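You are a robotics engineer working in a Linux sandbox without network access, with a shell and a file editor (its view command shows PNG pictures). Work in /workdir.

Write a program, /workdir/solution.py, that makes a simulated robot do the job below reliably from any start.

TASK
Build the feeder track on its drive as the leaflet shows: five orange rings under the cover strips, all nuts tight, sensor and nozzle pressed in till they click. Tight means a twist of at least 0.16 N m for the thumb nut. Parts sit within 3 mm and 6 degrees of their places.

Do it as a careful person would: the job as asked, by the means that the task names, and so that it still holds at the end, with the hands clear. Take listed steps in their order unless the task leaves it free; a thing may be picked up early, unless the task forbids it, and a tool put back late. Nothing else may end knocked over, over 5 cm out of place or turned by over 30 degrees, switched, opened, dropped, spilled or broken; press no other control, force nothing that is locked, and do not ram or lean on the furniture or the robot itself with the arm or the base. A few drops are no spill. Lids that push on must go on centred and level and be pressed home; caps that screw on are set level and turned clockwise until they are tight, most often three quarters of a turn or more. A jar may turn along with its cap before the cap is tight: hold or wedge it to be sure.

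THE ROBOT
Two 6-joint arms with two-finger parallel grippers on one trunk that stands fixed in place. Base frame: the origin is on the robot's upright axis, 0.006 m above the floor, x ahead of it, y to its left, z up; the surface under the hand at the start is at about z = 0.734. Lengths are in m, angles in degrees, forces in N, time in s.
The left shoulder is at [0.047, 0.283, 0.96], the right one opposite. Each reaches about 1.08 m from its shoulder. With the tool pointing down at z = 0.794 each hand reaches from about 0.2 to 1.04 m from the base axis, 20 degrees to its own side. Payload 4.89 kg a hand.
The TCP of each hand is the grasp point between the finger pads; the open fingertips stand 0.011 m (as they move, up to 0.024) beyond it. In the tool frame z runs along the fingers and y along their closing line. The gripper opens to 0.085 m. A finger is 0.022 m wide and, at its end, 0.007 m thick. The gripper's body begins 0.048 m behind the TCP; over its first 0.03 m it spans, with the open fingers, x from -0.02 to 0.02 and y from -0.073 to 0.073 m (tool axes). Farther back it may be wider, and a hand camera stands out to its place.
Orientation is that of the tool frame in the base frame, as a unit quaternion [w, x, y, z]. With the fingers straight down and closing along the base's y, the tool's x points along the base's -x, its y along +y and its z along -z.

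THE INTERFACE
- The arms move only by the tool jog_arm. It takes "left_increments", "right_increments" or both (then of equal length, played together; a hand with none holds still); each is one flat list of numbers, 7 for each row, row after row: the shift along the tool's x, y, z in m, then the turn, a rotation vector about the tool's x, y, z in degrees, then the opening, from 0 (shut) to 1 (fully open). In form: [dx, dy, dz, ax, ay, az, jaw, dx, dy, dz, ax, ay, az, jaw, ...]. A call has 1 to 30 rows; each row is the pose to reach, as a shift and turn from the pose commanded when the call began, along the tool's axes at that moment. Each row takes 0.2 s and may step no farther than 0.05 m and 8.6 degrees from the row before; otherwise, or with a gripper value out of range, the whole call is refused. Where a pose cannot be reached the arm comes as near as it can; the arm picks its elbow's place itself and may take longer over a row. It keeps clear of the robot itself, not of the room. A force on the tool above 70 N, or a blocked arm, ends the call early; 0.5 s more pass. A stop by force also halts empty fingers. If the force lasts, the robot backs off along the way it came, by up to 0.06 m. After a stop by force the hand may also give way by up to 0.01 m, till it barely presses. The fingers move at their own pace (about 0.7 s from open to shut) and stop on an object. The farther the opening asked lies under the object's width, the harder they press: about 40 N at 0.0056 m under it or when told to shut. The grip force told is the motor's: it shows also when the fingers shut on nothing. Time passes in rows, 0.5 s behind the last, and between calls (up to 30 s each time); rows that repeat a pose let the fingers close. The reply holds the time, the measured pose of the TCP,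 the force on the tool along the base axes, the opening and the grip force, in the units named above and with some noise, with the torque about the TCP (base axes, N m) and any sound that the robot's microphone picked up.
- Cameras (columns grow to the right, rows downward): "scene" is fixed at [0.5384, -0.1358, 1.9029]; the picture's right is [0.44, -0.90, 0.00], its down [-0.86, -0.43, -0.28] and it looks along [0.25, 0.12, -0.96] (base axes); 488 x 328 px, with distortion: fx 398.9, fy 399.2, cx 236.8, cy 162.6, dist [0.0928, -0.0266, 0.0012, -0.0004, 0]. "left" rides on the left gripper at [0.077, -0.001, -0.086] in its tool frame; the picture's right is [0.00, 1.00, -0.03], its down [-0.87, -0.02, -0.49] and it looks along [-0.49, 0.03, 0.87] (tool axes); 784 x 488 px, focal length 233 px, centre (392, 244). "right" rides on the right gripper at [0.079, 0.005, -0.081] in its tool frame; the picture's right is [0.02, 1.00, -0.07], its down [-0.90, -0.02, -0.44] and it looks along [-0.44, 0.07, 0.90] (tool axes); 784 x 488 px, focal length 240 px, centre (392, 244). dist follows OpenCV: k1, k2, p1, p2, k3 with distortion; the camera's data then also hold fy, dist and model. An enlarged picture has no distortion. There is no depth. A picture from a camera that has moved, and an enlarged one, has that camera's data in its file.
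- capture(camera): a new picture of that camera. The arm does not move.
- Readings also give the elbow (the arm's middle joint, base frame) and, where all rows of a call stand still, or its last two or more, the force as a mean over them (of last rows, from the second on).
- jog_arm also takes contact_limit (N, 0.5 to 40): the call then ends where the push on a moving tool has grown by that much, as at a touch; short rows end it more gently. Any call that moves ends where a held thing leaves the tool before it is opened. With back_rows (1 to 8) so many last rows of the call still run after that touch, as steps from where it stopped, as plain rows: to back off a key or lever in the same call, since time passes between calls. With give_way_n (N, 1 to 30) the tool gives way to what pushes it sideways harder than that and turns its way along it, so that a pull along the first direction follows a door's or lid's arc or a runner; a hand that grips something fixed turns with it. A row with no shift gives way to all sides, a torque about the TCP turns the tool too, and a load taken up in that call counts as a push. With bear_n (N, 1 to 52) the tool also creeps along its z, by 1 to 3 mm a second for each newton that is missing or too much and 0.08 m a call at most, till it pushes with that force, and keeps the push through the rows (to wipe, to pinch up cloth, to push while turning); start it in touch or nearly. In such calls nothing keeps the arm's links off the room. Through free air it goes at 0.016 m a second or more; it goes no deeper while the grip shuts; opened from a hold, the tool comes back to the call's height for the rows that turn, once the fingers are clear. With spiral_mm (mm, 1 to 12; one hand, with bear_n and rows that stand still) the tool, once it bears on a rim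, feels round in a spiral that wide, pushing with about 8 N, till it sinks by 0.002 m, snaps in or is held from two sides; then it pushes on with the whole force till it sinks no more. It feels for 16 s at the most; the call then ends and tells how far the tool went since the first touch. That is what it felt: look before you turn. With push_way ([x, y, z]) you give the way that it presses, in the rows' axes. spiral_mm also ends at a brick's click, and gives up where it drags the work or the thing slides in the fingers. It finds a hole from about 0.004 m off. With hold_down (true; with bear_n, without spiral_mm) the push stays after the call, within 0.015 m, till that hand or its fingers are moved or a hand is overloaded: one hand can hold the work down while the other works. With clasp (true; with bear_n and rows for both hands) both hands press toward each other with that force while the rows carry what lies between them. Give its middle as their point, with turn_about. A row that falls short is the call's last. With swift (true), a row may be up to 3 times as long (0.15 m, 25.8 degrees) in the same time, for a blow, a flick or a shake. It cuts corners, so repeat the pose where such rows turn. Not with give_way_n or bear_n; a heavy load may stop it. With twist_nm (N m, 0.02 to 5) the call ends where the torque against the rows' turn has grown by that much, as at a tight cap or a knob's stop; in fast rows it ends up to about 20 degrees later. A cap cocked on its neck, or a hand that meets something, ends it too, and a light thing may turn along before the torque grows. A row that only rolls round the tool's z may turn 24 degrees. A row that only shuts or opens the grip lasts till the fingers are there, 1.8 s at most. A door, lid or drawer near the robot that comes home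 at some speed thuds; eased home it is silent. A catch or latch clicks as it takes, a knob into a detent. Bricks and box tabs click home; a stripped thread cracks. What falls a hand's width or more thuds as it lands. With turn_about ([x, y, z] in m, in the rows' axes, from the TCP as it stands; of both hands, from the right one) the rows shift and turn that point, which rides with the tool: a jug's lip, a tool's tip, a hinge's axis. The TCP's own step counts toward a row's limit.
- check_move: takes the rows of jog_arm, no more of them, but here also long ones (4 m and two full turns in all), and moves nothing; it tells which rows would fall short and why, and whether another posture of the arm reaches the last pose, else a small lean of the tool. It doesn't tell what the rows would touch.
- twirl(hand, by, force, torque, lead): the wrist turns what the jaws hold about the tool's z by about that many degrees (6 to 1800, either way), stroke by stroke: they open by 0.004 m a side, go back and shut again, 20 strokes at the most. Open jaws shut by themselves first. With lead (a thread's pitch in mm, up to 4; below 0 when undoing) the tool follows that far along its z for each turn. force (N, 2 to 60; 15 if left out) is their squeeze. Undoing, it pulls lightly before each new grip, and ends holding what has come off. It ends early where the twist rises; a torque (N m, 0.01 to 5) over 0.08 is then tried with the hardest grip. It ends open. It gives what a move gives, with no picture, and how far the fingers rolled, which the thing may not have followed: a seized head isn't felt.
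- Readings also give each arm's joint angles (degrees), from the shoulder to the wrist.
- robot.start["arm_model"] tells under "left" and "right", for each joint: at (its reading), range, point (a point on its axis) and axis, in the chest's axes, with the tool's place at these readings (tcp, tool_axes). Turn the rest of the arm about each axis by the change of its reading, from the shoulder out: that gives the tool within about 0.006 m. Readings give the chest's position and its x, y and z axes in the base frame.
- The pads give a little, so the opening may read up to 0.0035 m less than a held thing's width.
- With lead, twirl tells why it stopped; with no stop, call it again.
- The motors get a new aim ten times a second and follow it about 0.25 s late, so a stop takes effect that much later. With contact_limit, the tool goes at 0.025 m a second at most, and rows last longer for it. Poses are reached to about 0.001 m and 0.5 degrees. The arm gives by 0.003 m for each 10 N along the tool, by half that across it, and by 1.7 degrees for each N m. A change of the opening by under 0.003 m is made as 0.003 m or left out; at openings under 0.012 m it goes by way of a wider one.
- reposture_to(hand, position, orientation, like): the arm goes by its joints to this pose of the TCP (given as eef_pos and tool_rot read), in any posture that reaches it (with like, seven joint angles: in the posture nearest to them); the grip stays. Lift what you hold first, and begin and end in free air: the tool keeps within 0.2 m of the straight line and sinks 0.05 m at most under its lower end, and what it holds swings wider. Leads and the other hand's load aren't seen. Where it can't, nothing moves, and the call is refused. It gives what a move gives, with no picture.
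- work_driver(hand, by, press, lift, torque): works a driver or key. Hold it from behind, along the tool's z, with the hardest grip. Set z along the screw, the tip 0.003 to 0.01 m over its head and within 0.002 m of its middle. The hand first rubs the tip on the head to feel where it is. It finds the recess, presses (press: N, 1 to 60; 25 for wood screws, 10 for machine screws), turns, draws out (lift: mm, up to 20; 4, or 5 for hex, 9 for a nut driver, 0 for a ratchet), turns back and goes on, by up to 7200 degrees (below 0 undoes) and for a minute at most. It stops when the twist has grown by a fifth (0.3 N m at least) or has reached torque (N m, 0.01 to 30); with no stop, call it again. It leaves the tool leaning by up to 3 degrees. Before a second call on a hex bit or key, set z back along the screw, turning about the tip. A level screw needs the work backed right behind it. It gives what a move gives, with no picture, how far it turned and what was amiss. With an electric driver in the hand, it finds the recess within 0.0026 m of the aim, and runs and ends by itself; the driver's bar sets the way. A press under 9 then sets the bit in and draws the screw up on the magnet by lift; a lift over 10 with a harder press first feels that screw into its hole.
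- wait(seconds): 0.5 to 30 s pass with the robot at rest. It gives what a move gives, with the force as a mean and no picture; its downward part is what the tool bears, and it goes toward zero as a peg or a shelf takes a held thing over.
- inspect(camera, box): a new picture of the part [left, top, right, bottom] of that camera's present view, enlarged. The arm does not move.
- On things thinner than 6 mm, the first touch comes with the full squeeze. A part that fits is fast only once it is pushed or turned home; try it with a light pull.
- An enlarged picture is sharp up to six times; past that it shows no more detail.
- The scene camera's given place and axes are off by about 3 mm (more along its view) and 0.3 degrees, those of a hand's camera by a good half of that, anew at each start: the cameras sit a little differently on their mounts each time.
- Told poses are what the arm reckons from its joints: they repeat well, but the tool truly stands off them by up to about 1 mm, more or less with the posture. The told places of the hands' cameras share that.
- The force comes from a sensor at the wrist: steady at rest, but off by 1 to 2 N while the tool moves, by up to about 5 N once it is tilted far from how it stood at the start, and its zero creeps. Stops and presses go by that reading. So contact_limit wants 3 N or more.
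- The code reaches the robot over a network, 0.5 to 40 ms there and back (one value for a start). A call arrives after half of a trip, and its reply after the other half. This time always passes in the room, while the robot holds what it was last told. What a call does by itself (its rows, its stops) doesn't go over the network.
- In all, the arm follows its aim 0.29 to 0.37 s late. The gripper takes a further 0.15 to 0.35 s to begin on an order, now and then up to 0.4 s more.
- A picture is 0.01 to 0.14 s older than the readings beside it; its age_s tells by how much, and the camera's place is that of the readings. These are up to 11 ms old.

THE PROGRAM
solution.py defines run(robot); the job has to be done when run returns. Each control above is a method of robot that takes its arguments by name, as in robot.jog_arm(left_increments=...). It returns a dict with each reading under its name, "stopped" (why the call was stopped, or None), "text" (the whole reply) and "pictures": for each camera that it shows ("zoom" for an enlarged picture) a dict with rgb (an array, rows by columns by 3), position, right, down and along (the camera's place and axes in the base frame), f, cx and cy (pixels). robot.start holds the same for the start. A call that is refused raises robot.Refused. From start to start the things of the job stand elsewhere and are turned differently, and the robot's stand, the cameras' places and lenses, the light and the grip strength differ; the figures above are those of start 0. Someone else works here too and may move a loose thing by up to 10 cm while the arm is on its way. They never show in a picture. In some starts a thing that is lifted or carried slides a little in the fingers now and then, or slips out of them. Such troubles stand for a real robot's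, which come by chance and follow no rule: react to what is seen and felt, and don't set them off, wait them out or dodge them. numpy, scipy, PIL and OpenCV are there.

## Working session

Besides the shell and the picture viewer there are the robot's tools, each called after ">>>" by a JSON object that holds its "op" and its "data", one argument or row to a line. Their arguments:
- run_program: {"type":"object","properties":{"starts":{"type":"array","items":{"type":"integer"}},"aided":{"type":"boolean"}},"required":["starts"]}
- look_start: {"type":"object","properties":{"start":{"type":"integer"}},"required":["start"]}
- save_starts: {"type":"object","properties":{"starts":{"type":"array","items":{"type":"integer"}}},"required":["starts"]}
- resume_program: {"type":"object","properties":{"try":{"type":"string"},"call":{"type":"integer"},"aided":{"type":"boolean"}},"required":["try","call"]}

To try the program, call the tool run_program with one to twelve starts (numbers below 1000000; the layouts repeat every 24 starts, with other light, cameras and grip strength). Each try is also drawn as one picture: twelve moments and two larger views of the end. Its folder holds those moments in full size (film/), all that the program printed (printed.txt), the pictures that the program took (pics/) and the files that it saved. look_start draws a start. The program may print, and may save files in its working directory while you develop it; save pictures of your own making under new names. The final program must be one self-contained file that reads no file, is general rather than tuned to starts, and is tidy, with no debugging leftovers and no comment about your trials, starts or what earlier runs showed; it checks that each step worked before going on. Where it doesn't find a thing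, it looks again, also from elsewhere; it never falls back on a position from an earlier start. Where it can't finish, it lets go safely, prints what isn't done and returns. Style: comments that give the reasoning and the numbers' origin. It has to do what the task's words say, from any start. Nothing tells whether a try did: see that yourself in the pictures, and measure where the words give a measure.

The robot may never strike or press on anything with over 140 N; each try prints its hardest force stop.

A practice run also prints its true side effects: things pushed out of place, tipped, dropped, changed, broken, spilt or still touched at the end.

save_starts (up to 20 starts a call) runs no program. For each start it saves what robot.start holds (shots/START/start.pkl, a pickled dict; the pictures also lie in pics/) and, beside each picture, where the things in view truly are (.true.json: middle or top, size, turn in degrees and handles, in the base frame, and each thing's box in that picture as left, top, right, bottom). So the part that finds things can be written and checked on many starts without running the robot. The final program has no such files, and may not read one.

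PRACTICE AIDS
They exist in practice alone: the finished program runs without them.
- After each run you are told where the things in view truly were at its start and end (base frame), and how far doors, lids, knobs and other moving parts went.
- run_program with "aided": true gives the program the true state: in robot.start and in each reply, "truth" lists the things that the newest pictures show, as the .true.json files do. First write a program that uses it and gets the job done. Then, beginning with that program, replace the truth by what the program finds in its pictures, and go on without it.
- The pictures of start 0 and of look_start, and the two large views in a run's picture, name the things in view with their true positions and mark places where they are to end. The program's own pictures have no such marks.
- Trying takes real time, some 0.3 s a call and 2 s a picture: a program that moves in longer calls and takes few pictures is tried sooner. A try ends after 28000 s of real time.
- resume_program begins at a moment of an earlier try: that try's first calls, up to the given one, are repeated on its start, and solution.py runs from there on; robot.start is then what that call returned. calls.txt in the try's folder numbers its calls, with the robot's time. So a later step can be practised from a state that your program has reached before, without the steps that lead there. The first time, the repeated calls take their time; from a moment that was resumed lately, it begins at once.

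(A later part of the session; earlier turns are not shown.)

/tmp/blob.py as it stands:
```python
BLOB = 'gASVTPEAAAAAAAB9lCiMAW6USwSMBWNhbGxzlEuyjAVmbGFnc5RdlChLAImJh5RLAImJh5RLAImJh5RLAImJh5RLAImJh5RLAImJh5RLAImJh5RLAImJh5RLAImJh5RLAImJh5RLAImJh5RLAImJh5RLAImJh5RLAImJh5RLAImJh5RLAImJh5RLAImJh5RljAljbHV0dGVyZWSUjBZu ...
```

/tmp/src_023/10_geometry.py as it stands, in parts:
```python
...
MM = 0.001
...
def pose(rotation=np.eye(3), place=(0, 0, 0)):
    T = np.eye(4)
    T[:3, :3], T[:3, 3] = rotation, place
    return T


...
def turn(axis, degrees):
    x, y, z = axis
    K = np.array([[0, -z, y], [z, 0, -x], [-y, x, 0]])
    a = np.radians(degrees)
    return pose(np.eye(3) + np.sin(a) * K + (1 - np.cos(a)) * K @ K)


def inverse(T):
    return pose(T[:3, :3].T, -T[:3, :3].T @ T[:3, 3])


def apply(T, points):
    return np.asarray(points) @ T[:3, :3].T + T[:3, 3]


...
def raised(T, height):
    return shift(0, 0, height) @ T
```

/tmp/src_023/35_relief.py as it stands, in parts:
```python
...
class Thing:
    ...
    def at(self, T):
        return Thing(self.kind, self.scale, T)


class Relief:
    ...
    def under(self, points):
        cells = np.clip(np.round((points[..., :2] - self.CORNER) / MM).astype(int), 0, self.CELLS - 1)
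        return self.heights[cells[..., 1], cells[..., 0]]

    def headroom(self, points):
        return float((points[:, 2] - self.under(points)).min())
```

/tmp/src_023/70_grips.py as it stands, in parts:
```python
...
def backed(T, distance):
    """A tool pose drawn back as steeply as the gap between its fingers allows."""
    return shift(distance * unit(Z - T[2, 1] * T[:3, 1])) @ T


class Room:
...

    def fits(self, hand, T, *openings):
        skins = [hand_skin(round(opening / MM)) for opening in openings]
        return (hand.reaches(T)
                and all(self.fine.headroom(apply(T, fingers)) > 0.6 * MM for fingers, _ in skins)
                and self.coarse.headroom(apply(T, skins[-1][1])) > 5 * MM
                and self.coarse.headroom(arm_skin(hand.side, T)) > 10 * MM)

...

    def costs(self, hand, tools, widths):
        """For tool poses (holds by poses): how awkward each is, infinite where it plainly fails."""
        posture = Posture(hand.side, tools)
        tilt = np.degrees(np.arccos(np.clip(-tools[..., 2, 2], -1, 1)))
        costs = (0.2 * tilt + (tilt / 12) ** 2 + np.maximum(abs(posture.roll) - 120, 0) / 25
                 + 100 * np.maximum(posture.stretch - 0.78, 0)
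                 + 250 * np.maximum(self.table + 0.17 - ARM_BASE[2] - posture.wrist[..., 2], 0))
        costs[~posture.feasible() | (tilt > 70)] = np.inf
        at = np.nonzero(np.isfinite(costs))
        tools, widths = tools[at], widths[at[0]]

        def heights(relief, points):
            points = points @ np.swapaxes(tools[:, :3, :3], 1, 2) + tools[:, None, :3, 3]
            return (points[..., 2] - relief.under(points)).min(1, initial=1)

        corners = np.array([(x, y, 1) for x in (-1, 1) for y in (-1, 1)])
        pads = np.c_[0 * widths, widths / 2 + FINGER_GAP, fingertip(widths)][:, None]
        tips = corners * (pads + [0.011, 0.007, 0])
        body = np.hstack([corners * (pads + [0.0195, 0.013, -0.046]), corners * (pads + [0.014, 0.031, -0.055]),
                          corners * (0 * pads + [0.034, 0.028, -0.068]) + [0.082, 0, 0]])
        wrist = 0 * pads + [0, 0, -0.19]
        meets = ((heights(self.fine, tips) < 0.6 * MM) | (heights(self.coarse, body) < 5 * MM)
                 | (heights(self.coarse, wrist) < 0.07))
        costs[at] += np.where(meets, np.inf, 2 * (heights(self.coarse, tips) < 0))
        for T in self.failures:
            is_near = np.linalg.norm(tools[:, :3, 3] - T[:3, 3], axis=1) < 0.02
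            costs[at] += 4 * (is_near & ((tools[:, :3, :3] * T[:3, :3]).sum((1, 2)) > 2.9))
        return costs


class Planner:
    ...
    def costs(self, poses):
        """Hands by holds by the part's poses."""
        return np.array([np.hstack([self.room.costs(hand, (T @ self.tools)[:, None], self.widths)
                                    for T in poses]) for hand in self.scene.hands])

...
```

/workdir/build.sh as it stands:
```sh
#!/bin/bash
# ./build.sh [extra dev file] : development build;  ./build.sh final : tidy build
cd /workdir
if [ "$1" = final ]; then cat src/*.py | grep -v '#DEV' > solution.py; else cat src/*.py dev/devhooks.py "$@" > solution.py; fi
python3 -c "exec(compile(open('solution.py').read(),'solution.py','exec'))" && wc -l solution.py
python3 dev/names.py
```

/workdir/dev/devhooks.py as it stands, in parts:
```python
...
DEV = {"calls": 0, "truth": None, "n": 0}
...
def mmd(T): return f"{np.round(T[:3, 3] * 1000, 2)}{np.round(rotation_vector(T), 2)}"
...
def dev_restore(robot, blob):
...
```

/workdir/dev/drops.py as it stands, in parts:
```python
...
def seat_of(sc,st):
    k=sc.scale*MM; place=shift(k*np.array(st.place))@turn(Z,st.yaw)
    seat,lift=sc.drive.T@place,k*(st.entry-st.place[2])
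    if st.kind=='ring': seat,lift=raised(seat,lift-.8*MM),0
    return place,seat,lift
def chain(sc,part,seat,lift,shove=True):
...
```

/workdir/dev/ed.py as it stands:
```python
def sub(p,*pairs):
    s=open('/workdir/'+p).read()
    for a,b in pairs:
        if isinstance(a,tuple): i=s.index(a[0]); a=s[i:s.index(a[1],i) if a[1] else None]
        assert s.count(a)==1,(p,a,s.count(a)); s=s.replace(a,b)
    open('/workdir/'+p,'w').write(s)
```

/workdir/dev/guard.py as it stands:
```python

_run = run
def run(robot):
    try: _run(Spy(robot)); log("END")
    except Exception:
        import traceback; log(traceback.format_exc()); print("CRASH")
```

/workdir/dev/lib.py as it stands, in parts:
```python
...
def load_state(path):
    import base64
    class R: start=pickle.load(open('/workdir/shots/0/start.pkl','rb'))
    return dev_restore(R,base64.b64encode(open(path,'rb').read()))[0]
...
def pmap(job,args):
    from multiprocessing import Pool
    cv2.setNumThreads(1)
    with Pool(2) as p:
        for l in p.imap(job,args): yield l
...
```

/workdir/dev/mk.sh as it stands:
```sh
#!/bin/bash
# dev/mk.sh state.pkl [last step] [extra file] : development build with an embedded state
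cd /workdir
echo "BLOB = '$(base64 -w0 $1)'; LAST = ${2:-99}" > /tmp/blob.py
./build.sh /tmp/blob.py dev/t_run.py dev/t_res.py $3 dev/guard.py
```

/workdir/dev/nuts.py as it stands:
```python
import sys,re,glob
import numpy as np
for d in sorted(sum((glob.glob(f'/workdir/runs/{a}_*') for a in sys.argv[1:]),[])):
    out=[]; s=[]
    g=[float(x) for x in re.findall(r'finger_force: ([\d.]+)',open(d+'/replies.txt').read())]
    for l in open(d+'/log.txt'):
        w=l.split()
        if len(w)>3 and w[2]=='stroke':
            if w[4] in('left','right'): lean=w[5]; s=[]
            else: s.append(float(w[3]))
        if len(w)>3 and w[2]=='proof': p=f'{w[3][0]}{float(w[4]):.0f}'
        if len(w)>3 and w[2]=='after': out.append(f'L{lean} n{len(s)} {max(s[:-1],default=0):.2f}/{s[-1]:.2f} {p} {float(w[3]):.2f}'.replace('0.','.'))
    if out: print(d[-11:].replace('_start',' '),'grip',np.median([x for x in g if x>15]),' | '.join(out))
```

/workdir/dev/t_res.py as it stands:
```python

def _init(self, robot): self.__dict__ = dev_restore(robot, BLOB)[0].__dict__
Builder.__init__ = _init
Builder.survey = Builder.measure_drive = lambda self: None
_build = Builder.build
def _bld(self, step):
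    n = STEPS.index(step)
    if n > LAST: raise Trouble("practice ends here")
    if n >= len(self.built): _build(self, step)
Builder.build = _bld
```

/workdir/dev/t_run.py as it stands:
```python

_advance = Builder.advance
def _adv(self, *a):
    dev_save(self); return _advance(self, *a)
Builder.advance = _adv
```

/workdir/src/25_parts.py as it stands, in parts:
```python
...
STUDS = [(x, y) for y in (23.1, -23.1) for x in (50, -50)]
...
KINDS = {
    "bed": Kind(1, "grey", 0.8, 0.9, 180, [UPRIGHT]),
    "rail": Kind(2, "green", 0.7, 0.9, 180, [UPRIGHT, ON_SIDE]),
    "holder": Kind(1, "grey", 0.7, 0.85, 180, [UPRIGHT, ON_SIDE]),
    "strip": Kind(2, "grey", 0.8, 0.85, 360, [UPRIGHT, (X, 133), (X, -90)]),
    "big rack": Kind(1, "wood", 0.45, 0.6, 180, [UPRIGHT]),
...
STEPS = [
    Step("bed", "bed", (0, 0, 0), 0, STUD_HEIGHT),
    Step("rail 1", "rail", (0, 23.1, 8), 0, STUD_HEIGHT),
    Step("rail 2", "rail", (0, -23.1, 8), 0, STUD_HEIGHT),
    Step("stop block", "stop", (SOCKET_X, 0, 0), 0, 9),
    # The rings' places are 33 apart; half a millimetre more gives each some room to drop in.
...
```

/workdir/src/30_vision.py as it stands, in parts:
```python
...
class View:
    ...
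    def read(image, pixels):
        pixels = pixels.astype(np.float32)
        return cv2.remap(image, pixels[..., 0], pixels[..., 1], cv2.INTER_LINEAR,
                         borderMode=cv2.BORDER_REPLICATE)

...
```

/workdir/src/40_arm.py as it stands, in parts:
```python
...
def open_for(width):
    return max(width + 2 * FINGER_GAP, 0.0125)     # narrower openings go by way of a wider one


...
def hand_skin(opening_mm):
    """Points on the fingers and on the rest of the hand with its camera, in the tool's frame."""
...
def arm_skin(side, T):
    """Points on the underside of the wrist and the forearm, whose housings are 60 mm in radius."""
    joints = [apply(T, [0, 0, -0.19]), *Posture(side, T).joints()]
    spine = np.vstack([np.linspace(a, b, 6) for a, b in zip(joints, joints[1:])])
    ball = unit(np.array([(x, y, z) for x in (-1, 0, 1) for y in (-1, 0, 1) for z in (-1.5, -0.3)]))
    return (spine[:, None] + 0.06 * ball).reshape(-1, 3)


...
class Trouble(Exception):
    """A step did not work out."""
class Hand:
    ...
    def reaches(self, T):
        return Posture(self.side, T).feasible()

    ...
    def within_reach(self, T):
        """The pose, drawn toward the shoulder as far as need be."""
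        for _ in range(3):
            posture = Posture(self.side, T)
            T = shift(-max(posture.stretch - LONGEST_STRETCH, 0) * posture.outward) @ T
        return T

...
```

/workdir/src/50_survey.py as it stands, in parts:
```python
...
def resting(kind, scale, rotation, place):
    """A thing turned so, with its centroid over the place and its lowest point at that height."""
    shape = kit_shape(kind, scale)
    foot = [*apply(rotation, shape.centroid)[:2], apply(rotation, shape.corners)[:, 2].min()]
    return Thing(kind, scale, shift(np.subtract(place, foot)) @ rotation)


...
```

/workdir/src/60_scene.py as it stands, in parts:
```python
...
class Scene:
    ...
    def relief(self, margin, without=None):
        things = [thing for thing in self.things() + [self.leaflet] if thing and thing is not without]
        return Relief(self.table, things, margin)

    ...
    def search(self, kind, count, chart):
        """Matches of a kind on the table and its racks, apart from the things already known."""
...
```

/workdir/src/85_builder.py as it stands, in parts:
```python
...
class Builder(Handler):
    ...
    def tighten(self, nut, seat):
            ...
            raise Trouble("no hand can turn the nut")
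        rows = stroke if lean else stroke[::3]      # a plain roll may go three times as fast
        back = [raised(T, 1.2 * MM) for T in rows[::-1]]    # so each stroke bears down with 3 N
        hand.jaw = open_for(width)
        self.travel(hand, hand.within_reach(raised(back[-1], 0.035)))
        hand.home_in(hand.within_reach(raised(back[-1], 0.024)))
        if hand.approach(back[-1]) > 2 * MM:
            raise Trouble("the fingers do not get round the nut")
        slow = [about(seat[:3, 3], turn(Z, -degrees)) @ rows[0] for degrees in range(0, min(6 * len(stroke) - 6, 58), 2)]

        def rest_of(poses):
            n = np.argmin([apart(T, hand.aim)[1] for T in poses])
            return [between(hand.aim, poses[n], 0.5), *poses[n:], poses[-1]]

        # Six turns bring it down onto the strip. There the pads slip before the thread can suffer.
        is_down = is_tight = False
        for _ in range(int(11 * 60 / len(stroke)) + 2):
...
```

```bash
cd /workdir && dev/lg 034_start58 459 526 | cut -c1-200; dev/rp 034_start58 464 471 | cut -c1-420;  dev/rp 034_start58 491 492 | cut -c1-700; dev/rp 034_start58 522 523 | cut -c1-700
```

```text
459  examine ring [0.9262] [-0.2 0.3 -0.5] tilt 0.9 err [0. 0.9 0.2] tilt 0
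459  misfit 0.4856 -0.6152 0.0
459  === step 9 air block
463  examine air [0.877] [0.2 -0. 0.3] tilt 0.3 err [-0.2 0.5 0.7] tilt 0
463  plan left True 28.4996 20.0 19.9987
466  hover 0.7762 err [-0.2 0.4 0.7] tilt 0
470  gripped 0.0007 0.0215 0.0211 [-0.5 0.1 -0.2] [0.48 0.19 -0.01][0.1 -0.3 0.13]
471  DROP stopped in row 6 (left hand): the held thing left the tool; the commanded pose is now the measured one [1.0199 0.1662 0.7744]
471  TROUBLE a part slipped out of the fingers
483  found air [1.05]
483  look_for air 1.0525 [1.0046 0.1632 0.753 ] from [1.0199 0.1662 0.7371] err [-0.4 0.2 1. ] tilt 36
483  === step 9 air block
489  examine air [0.9032] [0.1 0. -0.5] tilt 35.5 err [-0.3 0.2 0.6] tilt 36
489  plan left True 24.2329 35.9244 6.0022
491  TROUBLE the left arm stopped on its way: None
492  === step 9 air block
493  ARRIVAL [0.0059, 0.783]
496  examine air [0.902] [0. 0.4 -0.9] tilt 35.8 err [-0.3 0.6 0.8] tilt 36
496  plan left True 32.4566 36.2434 6.0022
497  TROUBLE the left arm stopped on its way: None
498  === step 9 air block
499  ARRIVAL [0.0065, 0.4905]
502  examine air [0.8516] [-0. 0. -1.3] tilt 35.9 err [-0.3 0.7 0.4] tilt 36
502  plan left True 39.554 42.7145 24.9978
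503  TROUBLE the left arm stopped on its way: None
504  === step 9 air block
505  ARRIVAL [0.0063, 0.8554]
508  examine air [0.8631] [0.1 -0.2 -1. ] tilt 36.0 err [-0.2 0.5 0.7] tilt 36
508  plan left True 39.6571 42.8442 24.9978
509  TROUBLE the left arm stopped on its way: None
510  === step 9 air block
512  ARRIVAL [0.0063, 0.6799]
516  examine air [0.9096] [-0.5 -0.1 -1.1] tilt 35.1 err [-0.6 0.4 0.6] tilt 36
516  plan left True 43.9355 35.4971 6.0022
517  TROUBLE the left arm stopped on its way: None
518  === step 9 air block
519  ARRIVAL [0.005, 0.4594]
522  examine air [0.8466] [0.1 0.1 -1. ] tilt 35.8 err [-0.5 0.5 0.8] tilt 36
522  plan left True 55.4739 42.6134 24.9978
523  TROUBLE the left arm stopped on its way: stopped in row 28 (left hand): the force on the tool passed its limit at 70 N (the readings are from af
526  END
464 {} | 960.9; left: [1.0061,0.1688,0.8167]; q: [0.064,0.897,0.413,0.143]; F: [-0.4,0.7,0.0]; M: [-0.07,-0.05,-0.05]; w: 0.0278; g: 0.1
465 {} | 963.2; left: [1.0121,0.1665,0.8126]; q: [-0.002,0.984,0.017,0.175]; F: [-0.3,0.3,0.0]; M: [0.02,-0.05,-0.02]; w: 0.0278; g: 0.1
467 {'contact_limit': 6} | 965.1; left: [1.012,0.1664,0.8014]; q: [-0.002,0.984,0.017,0.175]; F: [-0.6,0.2,-0.1]; M: [0.0,-0.11,-0.02]; w: 0.0278; g: 0.0
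468 {'contact_limit': 6} | 966.5; left: [1.0128,0.1662,0.802]; q: [-0.002,0.984,0.017,0.175]; F: [-0.3,0.2,-0.3]; M: [0.01,-0.08,-0.02]; w: 0.0278; g: 0.1
469 {'contact_limit': 4} | 969.0; left: [1.013,0.166,0.7805]; q: [-0.002,0.984,0.017,0.175]; F: [-0.3,0.5,0.5]; M: [-0.04,-0.04,-0.02]; w: 0.0278; g: 0.0
470 {} | 970.6; left: [1.013,0.166,0.7802]; q: [-0.004,0.985,0.016,0.171]; F: [-0.5,0.1,-0.2]; M: [0.01,-0.07,-0.01]; w: 0.0215; g: 43.0
471 {} | 972.3; left: [1.0132,0.1659,0.8019]; q: [-0.004,0.985,0.017,0.172]; F: [0.0,-0.2,2.0]; M: [0.01,-0.06,-0.05]; w: 0.0; g: 34.2; stopped in row 6: the held thing left the tool
491 {} | 1035.9; left: [0.9721,0.1772,0.8179]; q: [0.244,0.735,0.616,0.142]; F: [5.5,-0.6,26.8]; M: [0.15,2.41,-0.01]; w: 0.0411; g: 2.6
492 {} | 1037.8; left: [0.9566,0.1804,0.8335]; q: [0.26,0.732,0.61,0.158]; F: [14.1,0.4,7.2]; M: [-0.04,0.48,-0.09]; w: 0.0392; g: 0.0
523 {} | 1147.7; left: [0.9704,0.1707,0.8222]; q: [0.361,0.747,0.556,0.041]; F: [-0.1,0.5,0.0]; M: [-0.03,-0.03,-0.03]; w: 0.0403; g: 0.0; stopped in row 28: passed its limit at 70 N (the readings are from after the stop)
```

View /workdir/runs/034_start58/film.png

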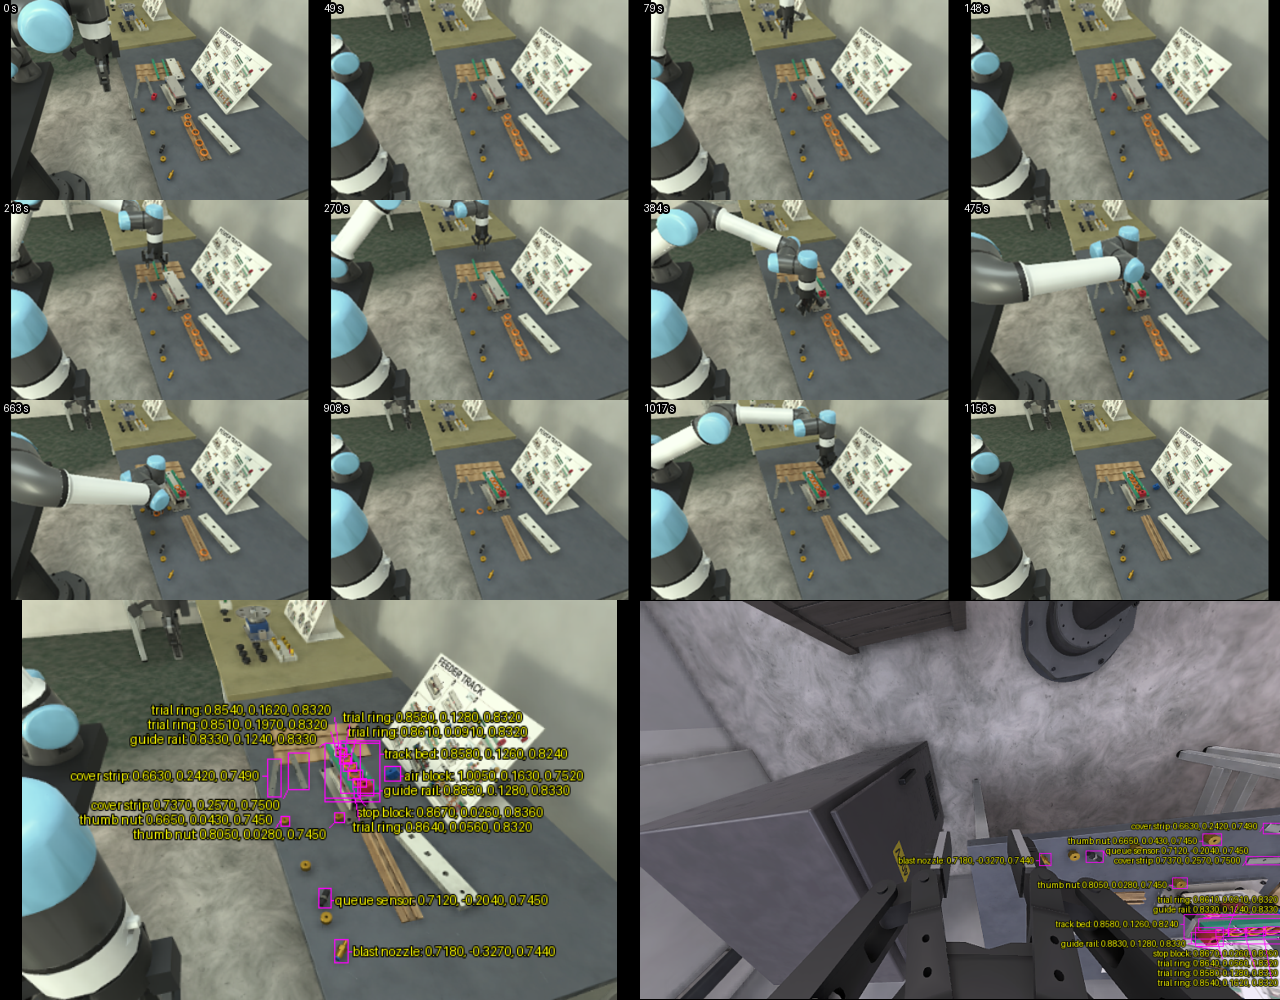

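```bash
cd /workdir && cat > /tmp/t.py <<'EOF'
exec(open('/workdir/dev/lib.py').read())
import re
self=load_state('/workdir/runs/034_start58/state_0492.pkl')
print('studs',[np.round(apply(self.drive.T,np.array([x,y,30.5])*self.scale*MM),4) for x,y in STUDS])
print('mount',mmd(self.hands[0].mount))
fine=self.relief(1*MM); coarse=self.relief(7*MM)
for l in open('/workdir/runs/034_start58/replies.txt'):
    n=int(l.split()[0])
    if n in (491,497,503,509,517,523):
        g=lambda k: np.array(eval(re.search(k+r': (\[[^\]]*\])',l).group(1)))
        q=g('left_tool_rot'); T=pose(Rotation.from_quat([*q[1:],q[0]]).as_matrix(),g('left_eef_pos')); F=g('left_contact_force'); M=g('left_moment')
        r=np.cross(F,M)/(F@F)
        print(n,'F',F,'M',M,'line',np.round(T[:3,3]+r+ (0.853-T[2,3]-r[2])/F[2]*F,4))
        for x,y in STUDS[:2]:
            print('   stud in tool',np.round(apply(inverse(T),apply(self.drive.T,np.array([x,y,30.5])*self.scale*MM))*1000))
        f,b=hand_skin(41); P=apply(T,b); h=P[:,2]-coarse.under(P)
        print('   model headroom',h.min(), b[h.argmin()], 'arm',coarse.headroom(arm_skin('left',T)))
EOF
python3 /tmp/t.py
```

```text
studs [array([0.8871, 0.0754, 0.853 ]), array([0.8774, 0.1817, 0.853 ]), array([0.838 , 0.0709, 0.853 ]), array([0.8283, 0.1772, 0.853 ])]
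mount [ 79.51  -5.51 -80.65][-18.05 -19.35  83.13]
491 F [ 5.5 -0.6 26.8] M [ 0.15  2.41 -0.01] line [0.8894 0.1823 0.853 ]
   stud in tool [-120.  -40.  -54.]
   stud in tool [-18. -61. -79.]
   model headroom -0.017838679508616617 [-0.014  -0.0624 -0.0587] arm 0.07463438952664725
497 F [ 7.4 -1.  27.2] M [0.14 2.51 0.01] line [0.8891 0.182  0.853 ]
   stud in tool [-120.  -40.  -54.]
   stud in tool [-18. -60. -79.]
   model headroom -0.018153238304739028 [-0.014  -0.0624 -0.0587] arm 0.07417792367021014
503 F [ 6.8 -0.6 22.6] M [ 0.67  2.13 -0.16] line [0.8869 0.1994 0.853 ]
   stud in tool [-125.  -36.  -18.]
   stud in tool [-36. -58. -73.]
   model headroom -0.00684040292492083 [ 0.0047 -0.0661 -0.0695] arm 0.07947280774158516
509 F [ 6.8 -0.7 24.6] M [ 0.72  2.29 -0.15] line [0.8868 0.1987 0.853 ]
   stud in tool [125.  37. -16.]
   stud in tool [ 36.  58. -72.]
   model headroom -0.006210755175675042 [-0.0047  0.0661 -0.0695] arm 0.07964411214301059
517 F [ 6.2 -1.1 23.6] M [0.17 2.19 0.  ] line [0.8895 0.1831 0.853 ]
   stud in tool [-119.  -40.  -56.]
   stud in tool [-17. -61. -80.]
   model headroom -0.011849211767061218 [-0.014  -0.0661 -0.0695] arm 0.07361775839981932
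523 F [-0.1  0.5  0. ] M [-0.03 -0.03 -0.03] line [ inf -inf  nan]
   stud in tool [-124.  -37.  -14.]
   stud in tool [-36. -58. -71.]
   model headroom -0.0055571062681649686 [ 0.0047 -0.0661 -0.0695] arm 0.07344838485459249/tmp/t.py:13: RuntimeWarning: divide by zero encountered in scalar divide
  print(n,'F',F,'M',M,'line',np.round(T[:3,3]+r+ (0.853-T[2,3]-r[2])/F[2]*F,4))
/tmp/t.py:13: RuntimeWarning: invalid value encountered in multiply
  print(n,'F',F,'M',M,'line',np.round(T[:3,3]+r+ (0.853-T[2,3]-r[2])/F[2]*F,4))
```

```bash
cd /workdir && cat dev/plans.py dev/drops.py
```

```text
exec(open('/workdir/dev/lib.py').read())
def job(a):
    sc=load_state(a if '/' in a else f'/workdir/data/state_{a}.pkl'); txt=f'{a}:'; t0=time.time()
    for st in STEPS[len(sc.built):]:
        k=sc.scale*MM; place=shift(k*np.array(st.place))@turn(Z,st.yaw)
        seat,lift=sc.drive.T@place,k*(st.entry-st.place[2])
        if st.kind=='ring': seat,lift=raised(seat,lift-.8*MM),0
        c=sorted((t for t in sc.loose if t.kind==st.kind),key=lambda t:np.linalg.norm(t.middle-seat[:3,3]))
        if c:
            part=c[0]; part.T=levelled(part); part.T=raised(part.T,max(sc.table-part.corners[:,2].min(),0)); txt+=f' {st.kind[:3]}:'
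            for n in range(4):
                p,d=Planner(sc,part,part.T).plan(seat,lift+2*MM,n)
                if not p:
                    for c,h,by,(s0,s1),way in sorted(sc.shoves(part,lambda s,T:Planner(s,part,T).plan(seat,lift+2*MM,n)[0]),key=lambda o:o[0]):
                        lane=[part.at(shift(share*by)@part.T) for share in np.linspace(0,1.2,9)]
                        for o in way:
                            q=Planner(sc,o,o.T).aside(lane); txt+=f'(move {o.kind} {q and np.round(q.goal[:3,3],2)})'
                            if q: o.T=q.goal
                        txt+=f'SHOVE{np.round(by[:2]/MM)}l{angle(s0[:3,2],-Z):.0f}>'; part.T=shift(by)@part.T; break
                    else: txt+=f'NONE{np.round(part.middle[:2],2)}'; break
                    continue
                if min(apart(p.take@inverse(p.hold.tool),T)[1] for T in twins(part.kind,part.T))>3 and KINDS[part.kind].period: txt+='~'
                a0,a1=angle(p.take[:3,2],-Z),angle((p.goal@p.hold.tool)[:3,2],-Z)
                txt+=f'{p.hand.side[0]}'+(f'{a0:.0f}/{a1:.0f}' if max(a0,a1)>2 else '')
                if d: break
                txt+='>'; part.T=p.goal
                if not any(abs(angle(part.T[:3,2],Z)-abs(l[1]))<3 for l in KINDS[part.kind].lies):
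                    txt+='T'; part.T=resting(part.kind,part.scale,swing(part.T[:3,2],Z)@pose(part.T[:3,:3]),[*part.middle[:2],sc.table]).T
            sc.loose.remove(part)
        else: txt+=f' {st.kind[:3]}:-'
        sc.built.append(Thing(st.kind,sc.scale,place))
    return txt+f' {time.time()-t0:.0f}s'
for l in pmap(job,sys.argv[1:]): print(l,flush=True)
exec(open('/workdir/dev/lib.py').read())
def seat_of(sc,st):
    k=sc.scale*MM; place=shift(k*np.array(st.place))@turn(Z,st.yaw)
    seat,lift=sc.drive.T@place,k*(st.entry-st.place[2])
    if st.kind=='ring': seat,lift=raised(seat,lift-.8*MM),0
    return place,seat,lift
def chain(sc,part,seat,lift,shove=True):
    txt=''
    for n in range(6):
        p,d=Planner(sc,part,part.T).plan(seat,lift+2*MM,n)
        if not p:
            if not shove: return False,txt
            for c,h,by,(s0,s1),way in sc.shoves(part,lambda s,T:Planner(s,part,T).plan(seat,lift+2*MM,n)[0]):
                txt+=f'S{np.linalg.norm(by)/MM:.0f}>'; part.T=shift(by)@part.T; sc.loose=[t for t in sc.loose if t not in way]; break
            else: return False,txt
            continue
        a0,a1=angle(p.take[:3,2],-Z),angle((p.goal@p.hold.tool)[:3,2],-Z)
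        txt+=f'{p.hand.side[0]}{a0:.0f}/{a1:.0f}'
        if d: return True,txt
        txt+='>'; part.T=p.goal
        if not any(abs(angle(part.T[:3,2],Z)-abs(l[1]))<3 for l in KINDS[part.kind].lies):
            txt+=f'T{(part.corners[:,2].min()-sc.table)/MM:.0f}'; part.T=resting(part.kind,part.scale,swing(part.T[:3,2],Z)@pose(part.T[:3,:3]),[*part.middle[:2],sc.table]).T
    return False,txt
def job(arg):
    a,n=arg; sc=load_state(f'/workdir/data/state_{a}.pkl'); rng=np.random.default_rng(a*100+n); out=[]
    sc.loose=[t.at(raised(t.T,sc.table-t.T[2,3])) if 'rack' in t.kind else t for t in sc.loose]
    for i,st in enumerate(STEPS):
        place,seat,lift=seat_of(sc,st)
        c=sorted((t for t in sc.loose if t.kind==st.kind),key=lambda t:np.linalg.norm(t.middle-seat[:3,3]))
        if c: sc.loose.remove(c[0])
        if i==n: break
        sc.built.append(Thing(st.kind,sc.scale,place))
    R=sc.relief(0.001); loose=sc.loose
    for lie in KINDS[st.kind].lies:
        while True:
            u=rng.random(); xy=c[0].middle[:2]*u+seat[:2,3]*(1-u)+rng.normal(0,.03,2)
            part=resting(st.kind,sc.scale,turn(Z,rng.random()*360)@turn(*lie),[*xy,sc.table])
            h=-R.headroom(apply(part.T,part.shape.skin))
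            if h<1e-4: break
            if h<0.0145 and part.shape.is_long and R.under(part.middle)>sc.table+MM: part.T=raised(part.T,h); break
        sc.loose=loose+[part]; t0=time.time(); loc=np.round(apply(inverse(sc.drive.T),part.middle)[:2]*1000)
        ok,txt=chain(sc,part,seat,lift,SHOVE)
        out.append((st.kind,f'{"XY"[int(lie[0][1])]}{lie[1]}',a,ok,txt,loc,round(time.time()-t0)))
    return out
SHOVE=int(sys.argv[1])
if __name__=='__main__':
    res=collections.defaultdict(list)
    for out in pmap(job,[(a,int(n)) for n in sys.argv[2:] for a in range(24,36)]):
        for o in out: res[o[:2]].append(o[2:])
    for k,v in res.items():
        print(k,sum(o[1] for o in v),'ok e.g.',[o[2] for o in v if o[1]][:3],'max',max(o[4] for o in v),'s FAIL',[(o[0],o[2],*map(int,o[3])) for o in v if not o[1]])
```

```bash
cd /workdir && (time python3 dev/plans.py $(seq 24 35) > /tmp/before.txt) 2>&1 | grep real; cat > /tmp/e.py <<'EOF'
exec(open('/workdir/dev/ed.py').read())
sub('src/70_grips.py',
(("    def fits(self, hand, T, *openings):","    def costs(self, hand, tools"),'''    def is_clear(self, hand, T, *openings):
        skins = [hand_skin(round(opening / MM)) for opening in openings]
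        return (all(self.fine.headroom(apply(T, fingers)) > 0.6 * MM for fingers, _ in skins)
                and self.coarse.headroom(apply(T, skins[-1][1])) > 5 * MM
                and self.coarse.headroom(arm_skin(hand.side, T)) > 10 * MM)

    def fits(self, hand, T, *openings):
        return hand.reaches(T) and self.is_clear(hand, T, *openings)

    def grips(self, hand, T, width):
        """Whether the hand has room to come in open and to shut."""
        way_in = (hand.within_reach(backed(T, mm * MM)) for mm in (12, 22, 34))
        return (self.fits(hand, T, width, open_for(width))
                and all(self.is_clear(hand, before, open_for(width)) for before in way_in))

'''))
EOF
python3 /tmp/e.py; python3 dev/plans.py $(seq 24 35) runs/034_start58/state_0492.pkl > /tmp/after.txt; python3 - <<'EOF'
for a,b in zip(open('/tmp/before.txt'),open('/tmp/after.txt')):
    A,B=a.split(),b.split(); print(A[0],[x for x in A if x not in B],[x for x in B if x not in A])
EOF
tail -1 /tmp/after.txt
```

```text
real	2m13.244s
24: ['17s'] ['20s']
25: ['14s'] ['16s']
26: ['14s'] ['16s']
27: ['22s'] ['25s']
28: ['16s'] ['17s']
29: ['20s'] ['21s']
30: ['45s'] ['49s']
31: ['19s'] ['20s']
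32: ['27s'] ['28s']
33: [] []
34: ['29s'] ['30s']
35: [] []
runs/034_start58/state_0492.pkl: air:l58/50 str:l2/0 str:l2/0 nut:l6/6 nut:l nut:l nut:l6/6 noz:r53/40 sen:r54/40 17s
```

```bash
cd /workdir && sed -n '492p;493p' runs/034_start58/calls.txt | cut -c1-100; dev/mk.sh runs/034_start58/state_0492.pkl 12
```

```text
492 1037.8 s jog_arm
493 1040.2 s jog_arm
2362 solution.py
```

>>> {"op": "resume_program", "data": {
  "try": "034_start58",
  "call": 492,
  "aided": true
}}

```text
start 58: the program ran to its end; ended at 1541 s after 233 calls; force stops 0; side effects: none; picture: runs/035_start58/film.png
truly, at the start (base frame, m): track bed middle [0.93, 0.378, 0.754], turned -91.0 degrees; guide rail middle [0.872, 0.388, 0.754], turned 88.0 degrees; cover strip middle [0.663, 0.242, 0.749], turned 75.0 degrees; guide rail middle [0.808, 0.407, 0.754], turned 88.0 degrees; cover strip middle [0.737, 0.257, 0.75], turned -86.0 degrees; stop block middle [0.743, 0.129, 0.752], turned -34.0 degrees; air block middle [1.02, 0.166, 0.752], turned -88.0 degrees; trial ring middle [0.879, -0.051, 0.753], turned 94.0 degrees; trial ring middle [0.864, -0.099, 0.753], turned 93.0 degrees; trial ring middle [0.881, -0.155, 0.753], turned 96.0 degrees; trial ring middle [0.877, -0.215, 0.753], turned 165.0 degrees; trial ring middle [0.879, -0.265, 0.753], turned 92.0 degrees; queue sensor middle [0.712, -0.204, 0.745], turned 146.0 degrees; blast nozzle middle [0.718, -0.327, 0.744], turned -41.0 degrees; thumb nut middle [0.805, 0.028, 0.745], turned 21.0 degrees; thumb nut middle [0.665, 0.043, 0.745], turned -99.0 degrees
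truly, at the end (base frame, m): track bed middle [0.858, 0.126, 0.824], turned -84.0 degrees; guide rail middle [0.883, 0.129, 0.833], turned -84.0 degrees; cover strip middle [0.836, 0.124, 0.848], turned -85.0 degrees; guide rail middle [0.833, 0.124, 0.833], turned -85.0 degrees; cover strip middle [0.88, 0.128, 0.847], turned 95.0 degrees; stop block middle [0.868, 0.026, 0.836], turned -85.0 degrees; air block middle [0.848, 0.227, 0.836], turned -85.0 degrees; trial ring middle [0.864, 0.056, 0.832], turned 93.0 degrees; trial ring middle [0.861, 0.091, 0.832], turned 37.0 degrees; trial ring middle [0.85, 0.197, 0.832], turned 131.0 degrees; trial ring middle [0.857, 0.128, 0.832], turned 33.0 degrees; trial ring middle [0.854, 0.162, 0.832], turned 38.0 degrees; queue sensor middle [0.712, -0.204, 0.745], turned 146.0 degrees; blast nozzle middle [0.718, -0.327, 0.744], turned -41.0 degrees; thumb nut middle [0.888, 0.075, 0.85], turned 141.0 degrees; thumb nut middle [0.665, 0.043, 0.745], turned -99.0 degrees
air block: the part was not where it had been
air block: no hand can get at the part
air block: no hand can get at the part
air block: no hand can get at the part
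air block: no hand can get at the part
Given up, as practice ends here. Not done: thumb nut 2, thumb nut 3, thumb nut 4, nozzle, sensor
```

```bash
cd /workdir && dev/lg 035_start58 492 900 | cut -c1-130 | grep -v "  down"
```

```text
492  === step 9 air block
496  examine air [0.0, 0, 0] [-4.6 2.4 4.5] tilt 0.5 (far)
504  found air [1.03]
504  look_for air 1.0322 [0.9607 0.1471 0.7471] from [1.0047 0.1632 0.7371] err [-0.3 0.1 0.1] tilt 90
504  TROUBLE the part was not where it had been
505  === step 9 air block
509  examine air [0.8079] [0.3 0.4 0. ] tilt 90.1 err [0. 0.5 0.1] tilt 90
509  TROUBLE no hand can get at the part
510  === step 9 air block
514  examine air [0.8605] [-0. -0.1 -0.7] tilt 90.1 err [-0. 0.4 -0. ] tilt 90
514  TROUBLE no hand can get at the part
515  === step 9 air block
519  examine air [0.8523] [0.2 -0. -0.3] tilt 90.1 err [0.2 0.4 0.4] tilt 90
519  TROUBLE no hand can get at the part
520  === step 9 air block
524  examine air [0.8631] [-0. 0.1 -0.5] tilt 90.1 err [0.2 0.5 0.2] tilt 90
524  TROUBLE no hand can get at the part
525  === step 9 air block
529  examine air [0.8689] [-0. 0.1 -0.8] tilt 90.0 err [0.2 0.6 -0.1] tilt 90
529  plan left False 147.9852 10.0 10.0
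531  hover 0.7814 err [0.1 0.5 -0.3] tilt 90
534  gripped 0.0003 0.0348 0.0339 [-0.5 -0.5 0.8] [-0.18 -0.11 0.13][0.01 -0.08 -0.1 ]
536  load SLID 0.7977 0.7911 [-0.07 -0.13 1.22] [-0.8 1.2 1.3] err [-0.7 0.9 -0.9] tilt 90
538  put down 0.0004 [780.96 -70.5 747.72][-80.18 61.52 80.18]
540  === step 9 air block
544  examine air [0.867] [-0.4 1.1 -0.9] tilt 89.9 err [0.4 0.6 0.1] tilt 90
544  plan right False 102.8729 50.0 40.0
547  hover 0.8424 err [-0.7 1.1 0.3] tilt 90
552  gripped 0.0003 0.0344 0.0339 [1.7 3.6 -0.4] [-0.11 0.1 -0.2 ][-0.01 -0.06 -0.05]
554  load 0.7885 0.7885 [0.46 0.01 0.08] [-0. 0.3 0. ] err [-0.8 0.4 -0.3] tilt 90
556  put down 0.0004 [776. -54. 736.83][0. 0. 105.]
558  === step 9 air block
563  examine air [0.9119] [-0.3 -0.7 -0.2] tilt 0.7 err [-1. -0. 0.7] tilt 0
563  plan left True 2.0009 0.0 0.0026
566  hover 0.858 err [0.3 0.1 0.5] tilt 0
569  gripped 0.0007 0.0344 0.0339 [-1. -0.6 0.2] [-0.16 0.19 -0.73][0.12 0.34 0.06]
574  track 0.8324 [-0.1 -0.58 0.17][-0. 0. 0.05]
576  load 0.8383 0.8383 [-0.25 0.01 0.34] [0.1 0.3 -0.2] err [0. 0.9 -0. ] tilt 0
583  lowered -0.921 [-0.09 0.62] [-0.8 -0.4 1.4]
585  === step 9 air block
589  examine air [0.8627] [-0.1 0.8 -0.6] tilt 0.3 err [-0.2 0.1 0.2] tilt 0
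589  misfit 0.5523 -0.2282 0.3212
589  === step 6 ring 3
593  examine ring [0.9199] [-0.9 0.9 -0.4] tilt 0.6 err [-0.4 0.8 0.3] tilt 0
593  misfit 0.8887 -0.1544 0.0
593  === step 6 ring 3
597  examine ring [0.9047] [-1. 0.5 -0.2] tilt 1.0 err [0.2 1. 0.5] tilt 0
597  misfit 0.542 -0.2647 0.0
597  === step 7 ring 4
601  examine strip [0.8884] [0.2 0. -1.3] tilt 2.7 err [-0.6 0.4 -0.7] tilt 3
601  plan left True 0.8893 2.7141 0.0026
603  hover 0.8774 err [-0.6 0.4 -0.7] tilt 3
606  gripped 0.0004 0.0033 0.003 [-1.4 -0.8 0.3] [-0.43 -0.03 0.05][0.02 0.01 -0.37]
611  track 0.7964 [0.16 -0.1 0.43][0. 0. 0.08]
613  load 0.8123 0.8123 [-0.07 0.01 -0.31] [0.1 -0.3 0.1] err [-0.1 0.5 -0.5] tilt 0
617  lowered -1.2501 [0.09 -0.07] [-1.5 -0.8 5.8]
619  === step 7 ring 4
623  examine strip [0.8374] [-0.8 0. -0.8] tilt 1.2 err [-0.7 0.3 -0.2] tilt 0
623  misfit 0.3944 -0.3816 0.2203
623  === step 8 ring 5
627  examine strip [0.8861] [-0.4 0.6 -0.5] tilt 2.3 err [-0.4 0.2 0.2] tilt 2
627  plan left True 0.4925 2.2789 0.0026
629  hover 0.8549 err [-0.3 0.1 0.2] tilt 2
635  gripped 0.0002 0.0033 0.003 [-1. -0.3 0.3] [0.12 -0.08 -0.01][-0.01 0.18 -0.2 ]
640  track 0.8134 [-0.15 -0.02 -0.14][0. 0. 0.07]
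642  load SLID 0.7196 0.6957 [0.1 0.01 2.03] [-0.1 0.1 -0.1] err [-0.6 0.5 0.5] tilt 0
645  lowered 0.2939 [0.5 0.02] [-1.9 -0.6 4.5]
647  === step 8 ring 5
651  examine strip [0.897] [0.2 -0.1 -0.2] tilt 0.6 err [0.4 0.3 -0.2] tilt 0
651  misfit 0.2493 -0.1324 0.0287
651  === step 9 air block
656  examine nut [0.8519] [0.6 0.2 0.6] tilt 1.6 err [-0.5 -0.7 0.4] tilt 0
656  plan left True 7.8189 12.0 11.9977
658  hover 0.7719 err [-0.7 -0.5 0.5] tilt 0
661  gripped 0.0006 0.0237 0.0231 [-1.1 -0.3 0.6] [0.42 0.37 -0.11][-0.14 0.18 -0.1 ]
666  track 0.6112 [0.34 -0.56 -0.09][0. -0. 0.02]
668  load 0.8013 0.8013 [-0.15 0.04 -0.1 ] [-0. -1. 0.] err [-0.5 -0.1 0.4] tilt 0
673  lowered 4.7855 [0.86 0.1 ] [-1.5 0.1 0.4]
675  === step 9 air block
679  examine nut [0.8062, 0.8053, 0.8222] [0.7 0.3 -0.3] tilt 3.0 err [-0.7 0.3 0.1] tilt 0
679  misfit 0.2133 5.0917 0.0
679  stroke 330 left 0
684  stroke 0.03 [-1.4 -1.1 3.1] None
688  stroke 0.03 [-1.8 0.6 3.3] None
692  stroke 0.02 [-1.2 0.3 0.9] None
696  stroke 0.0 [-0.6 0.3 0.8] None
700  stroke 0.05 [-0.8 0.6 2.8] None
704  stroke 0.02 [-1.7 0.3 0.2] None
708  stroke 0.22 [-1.9 0.7 0.9] stopped in row 11 (left hand): the torque grew by the amount asked; the commanded pose is now the 
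712  proof True 0.2728 -0.18
714  after 0.14 None
716  === step 9 air block
722  examine nut [0.8453] [0.5 -0.6 0.6] tilt 0.8 err [-0.2 -0.1 0.6] tilt 0
722  misfit 0.6941 -0.1724 0.0
725  END
```

```bash
cd /workdir; python3 dev/nuts.py 026 035; dev/rp 035_start58 706 716 | cut -c1-260
```

```text
026 28 grip 40.6 L0 n7 .03/.31 T6 .27 | L0 n7 .06/.25 T1 .28 | L0 n7 .04/.28 T1 .24 | L0 n7 .02/.21 T1 .23
026 35 grip 38.8 L0 n7 .03/.23 T1 .17 | L14 n7 .08/.10 F56 .04 | L14 n7 .08/.10 F56 .04 | L14 n7 .08/.10 F56 .04 | L14 n5 .08/.19 T1 .22 | L0 n7 .03/.27 F56 .11 | L0 n7 .03/.27 T1 .26 | L0 n7 .05/.20 T1 .18
026 51 grip 37.7 L0 n6 .05/.22 T0 .23 | L0 n6 .02/.19 T1 .18 | L0 n6 .03/.25 T1 .23 | L0 n6 .04/.23 T10 .20
026 52 grip 46.6 L0 n7 .03/.24 T5 .22 | L0 n7 .03/.23 T1 .21 | L0 n7 .03/.28 T0 .19 | L0 n7 .03/.23 T3 .26
026 54 grip 42.7 L8 n17 .06/.24 T1 .27 | L0 n8 .04/.28 T0 .25 | L0 n8 .03/.26 T1 .19 | L0 n8 .04/.25 T0 .18
026 55 grip 43.7 L0 n6 .04/.19 T1 .21 | L0 n6 .02/.16 T2 .15 | L0 n6 .03/.25 T1 .18 | L0 n6 .03/.21 T1 .19
026 58 grip 43.7 L0 n7 .03/.25 T0 .25 | L0 n7 .03/.24 T0 .17 | L0 n7 .05/.21 T0 .25 | L0 n7 .03/.25 T0 .24
026 59 grip 43.7 L0 n7 .03/.17 T1 .25 | L14 n13 .08/.13 T0 .12 | L0 n7 .04/.22 T0 .26 | L0 n7 .04/.17 T0 .21
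035 58 grip 43.5 L0 n7 .05/.22 T0 .14
706 {} | 1492.7; left: [0.8875,0.0754,0.8715]; q: [-0.001,0.961,-0.276,0.002]; F: [-0.9,-0.6,-0.2]; M: [0.12,-0.11,-0.01]; w: 0.0303; g: 0.2
707 {} | 1494.2; left: [0.8876,0.0755,0.8714]; q: [0.0,0.961,-0.276,0.002]; F: [-1.0,-0.7,-0.3]; M: [0.15,-0.13,-0.02]; w: 0.0237; g: 43.7
708 {'twist_nm': 0.35} | 1497.0; left: [0.887,0.0755,0.8704]; q: [-0.001,0.032,1.0,-0.001]; F: [-1.9,0.7,0.9]; M: [-0.09,-0.11,-0.23]; w: 0.0237; g: 43.9; stopped in row 11: the torque grew by the amount asked
709 {} | 1498.4; left: [0.887,0.0755,0.8705]; q: [-0.001,0.027,1.0,-0.001]; F: [-1.2,0.2,-0.1]; M: [0.02,-0.15,-0.01]; w: 0.0303; g: 0.0
710 {} | 1501.3; left: [0.8878,0.0754,0.8717]; q: [-0.001,0.962,-0.271,0.001]; F: [-0.9,0.2,-0.1]; M: [-0.01,-0.14,-0.02]; w: 0.0303; g: 0.0
711 {} | 1502.7; left: [0.8878,0.0754,0.8719]; q: [-0.001,0.962,-0.271,0.001]; F: [-0.7,1.3,0.5]; M: [-0.13,-0.05,0.03]; w: 0.0237; g: 43.0
712 {'twist_nm': np.float64(0.134)} | 1503.8; left: [0.8879,0.0754,0.8718]; q: [0.0,0.961,-0.277,0.002]; F: [-1.5,-0.1,1.3]; M: [-0.13,-0.11,-0.2]; w: 0.0237; g: 43.9; stopped in row 3: the torque grew by the amount asked
713 {'twist_nm': 0.51} | 1510.5; left: [0.8878,0.0759,0.8708]; q: [-0.003,0.724,-0.69,-0.001]; F: [3.8,0.7,2.7]; M: [0.07,-0.14,0.21]; w: 0.0237; g: 43.2
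714 {'twist_nm': 0.51} | 1511.3; left: [0.8878,0.076,0.8708]; q: [-0.003,0.722,-0.691,-0.001]; F: [4.7,0.9,2.5]; M: [0.08,-0.06,0.12]; w: 0.0237; g: 44.1
715 {} | 1513.2; left: [0.8879,0.076,0.8709]; q: [-0.003,0.722,-0.691,-0.001]; F: [-1.1,0.2,0.0]; M: [0.0,-0.15,-0.01]; w: 0.0303; g: 0.1
716 {} | 1515.1; left: [0.8867,0.0753,0.9039]; q: [-0.003,0.722,-0.691,-0.001]; F: [-1.6,0.0,-0.3]; M: [0.04,-0.2,-0.04]; w: 0.0303; g: 0.2
```

```bash
cd /workdir && sed -i 's/min(6 \* len(stroke) - 6, 58)/min(6 * len(stroke) - 6, 56)/' src/85_builder.py && cat > dev/t_res.py <<'EOF'

def _init(self, robot):
    job, DEV["first"] = dev_restore(robot, BLOB); self.__dict__ = job.__dict__
Builder.__init__ = _init
Builder.survey = Builder.measure_drive = lambda self: None
_build, _check = Builder.build, Builder.check_rings
def _bld(self, step):
    n = STEPS.index(step)
    if n > LAST: raise Trouble("practice ends here")
    if n >= DEV["first"]: DEV["first"] = 0; _build(self, step)
Builder.build = _bld
Builder.check_rings = lambda self: DEV["first"] or _check(self)
EOF
cat > dev/behind.py <<'EOF'
# python3 dev/behind.py N step... : parts dropped round the drive
import sys; N=int(sys.argv[1]); steps=sys.argv[2:]; sys.argv[1:]=['1']
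exec(open('/workdir/dev/drops.py').read().split("def job")[0])
def case(a,n,k):
    sc=load_state(f'/workdir/data/state_{a}.pkl'); rng=np.random.default_rng(a*1000+n*20+k)
    sc.loose=[t.at(raised(t.T,sc.table-t.T[2,3])) if 'rack' in t.kind else t for t in sc.loose]
    for i,st in enumerate(STEPS):
        place,seat,lift=seat_of(sc,st)
        c=sorted((t for t in sc.loose if t.kind==st.kind),key=lambda t:np.linalg.norm(t.middle-seat[:3,3]))
        if c: sc.loose.remove(c[0])
        if i==n: break
        sc.built.append(Thing(st.kind,sc.scale,place))
    R=sc.relief(0.001); lies=[l for l in KINDS[st.kind].lies if l[1]!=180 or st.kind in('ring','nut')]
    if st.kind in('nozzle','sensor'): lies=lies[1:]
    lie=lies[rng.integers(len(lies))]
    while True:
        loc=np.array([rng.uniform(-.15,.15),rng.uniform(.05,.14)*(1 if rng.random()<.7 else -1),0])
        part=resting(st.kind,sc.scale,turn(Z,rng.random()*360)@turn(*lie),[*apply(sc.drive.T,loc)[:2],sc.table])
        if -R.headroom(apply(part.T,part.shape.skin))<1e-4: break
    sc.loose.append(part)
    return sc,part,seat,lift,f'{st.kind} {"XY"[int(lie[0][1])]}{lie[1]} {np.round(loc[:2]*1000)}'
def job(arg):
    sc,part,seat,lift,name=case(*arg); t0=time.time(); ok,txt=chain(sc,part,seat,lift)
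    return ok,arg,name,txt,round(time.time()-t0)
if N:
    res=list(pmap(job,[(a,int(n),k) for n in steps for a in range(24,36) for k in range(N)]))
    for n in steps:
        r=[x for x in res if x[1][1]==int(n)]
        print(n,sum(x[0] for x in r),'/',len(r),'shoves',sum('S' in x[3] for x in r),'max s',max(x[4] for x in r),'FAIL',[(x[1],x[2],x[3]) for x in r if not x[0]])
EOF
time python3 dev/behind.py 2 6 9 13 16
```

```text
6 24 / 24 shoves 0 max s 12 FAIL []
9 23 / 24 shoves 0 max s 10 FAIL [((31, 9, 0), 'air X39 [-54.  78.]', '')]
13 24 / 24 shoves 0 max s 7 FAIL []
16 20 / 24 shoves 0 max s 8 FAIL [((24, 16, 1), 'nozzle X93 [24. 62.]', ''), ((26, 16, 0), 'nozzle X93 [37. 88.]', ''), ((29, 16, 1), 'nozzle X93 [-47.  66.]', ''), ((35, 16, 1), 'nozzle X93 [-41.  85.]', '')]
real	3m26.321s
user	6m34.753s
sys	0m4.050s
```

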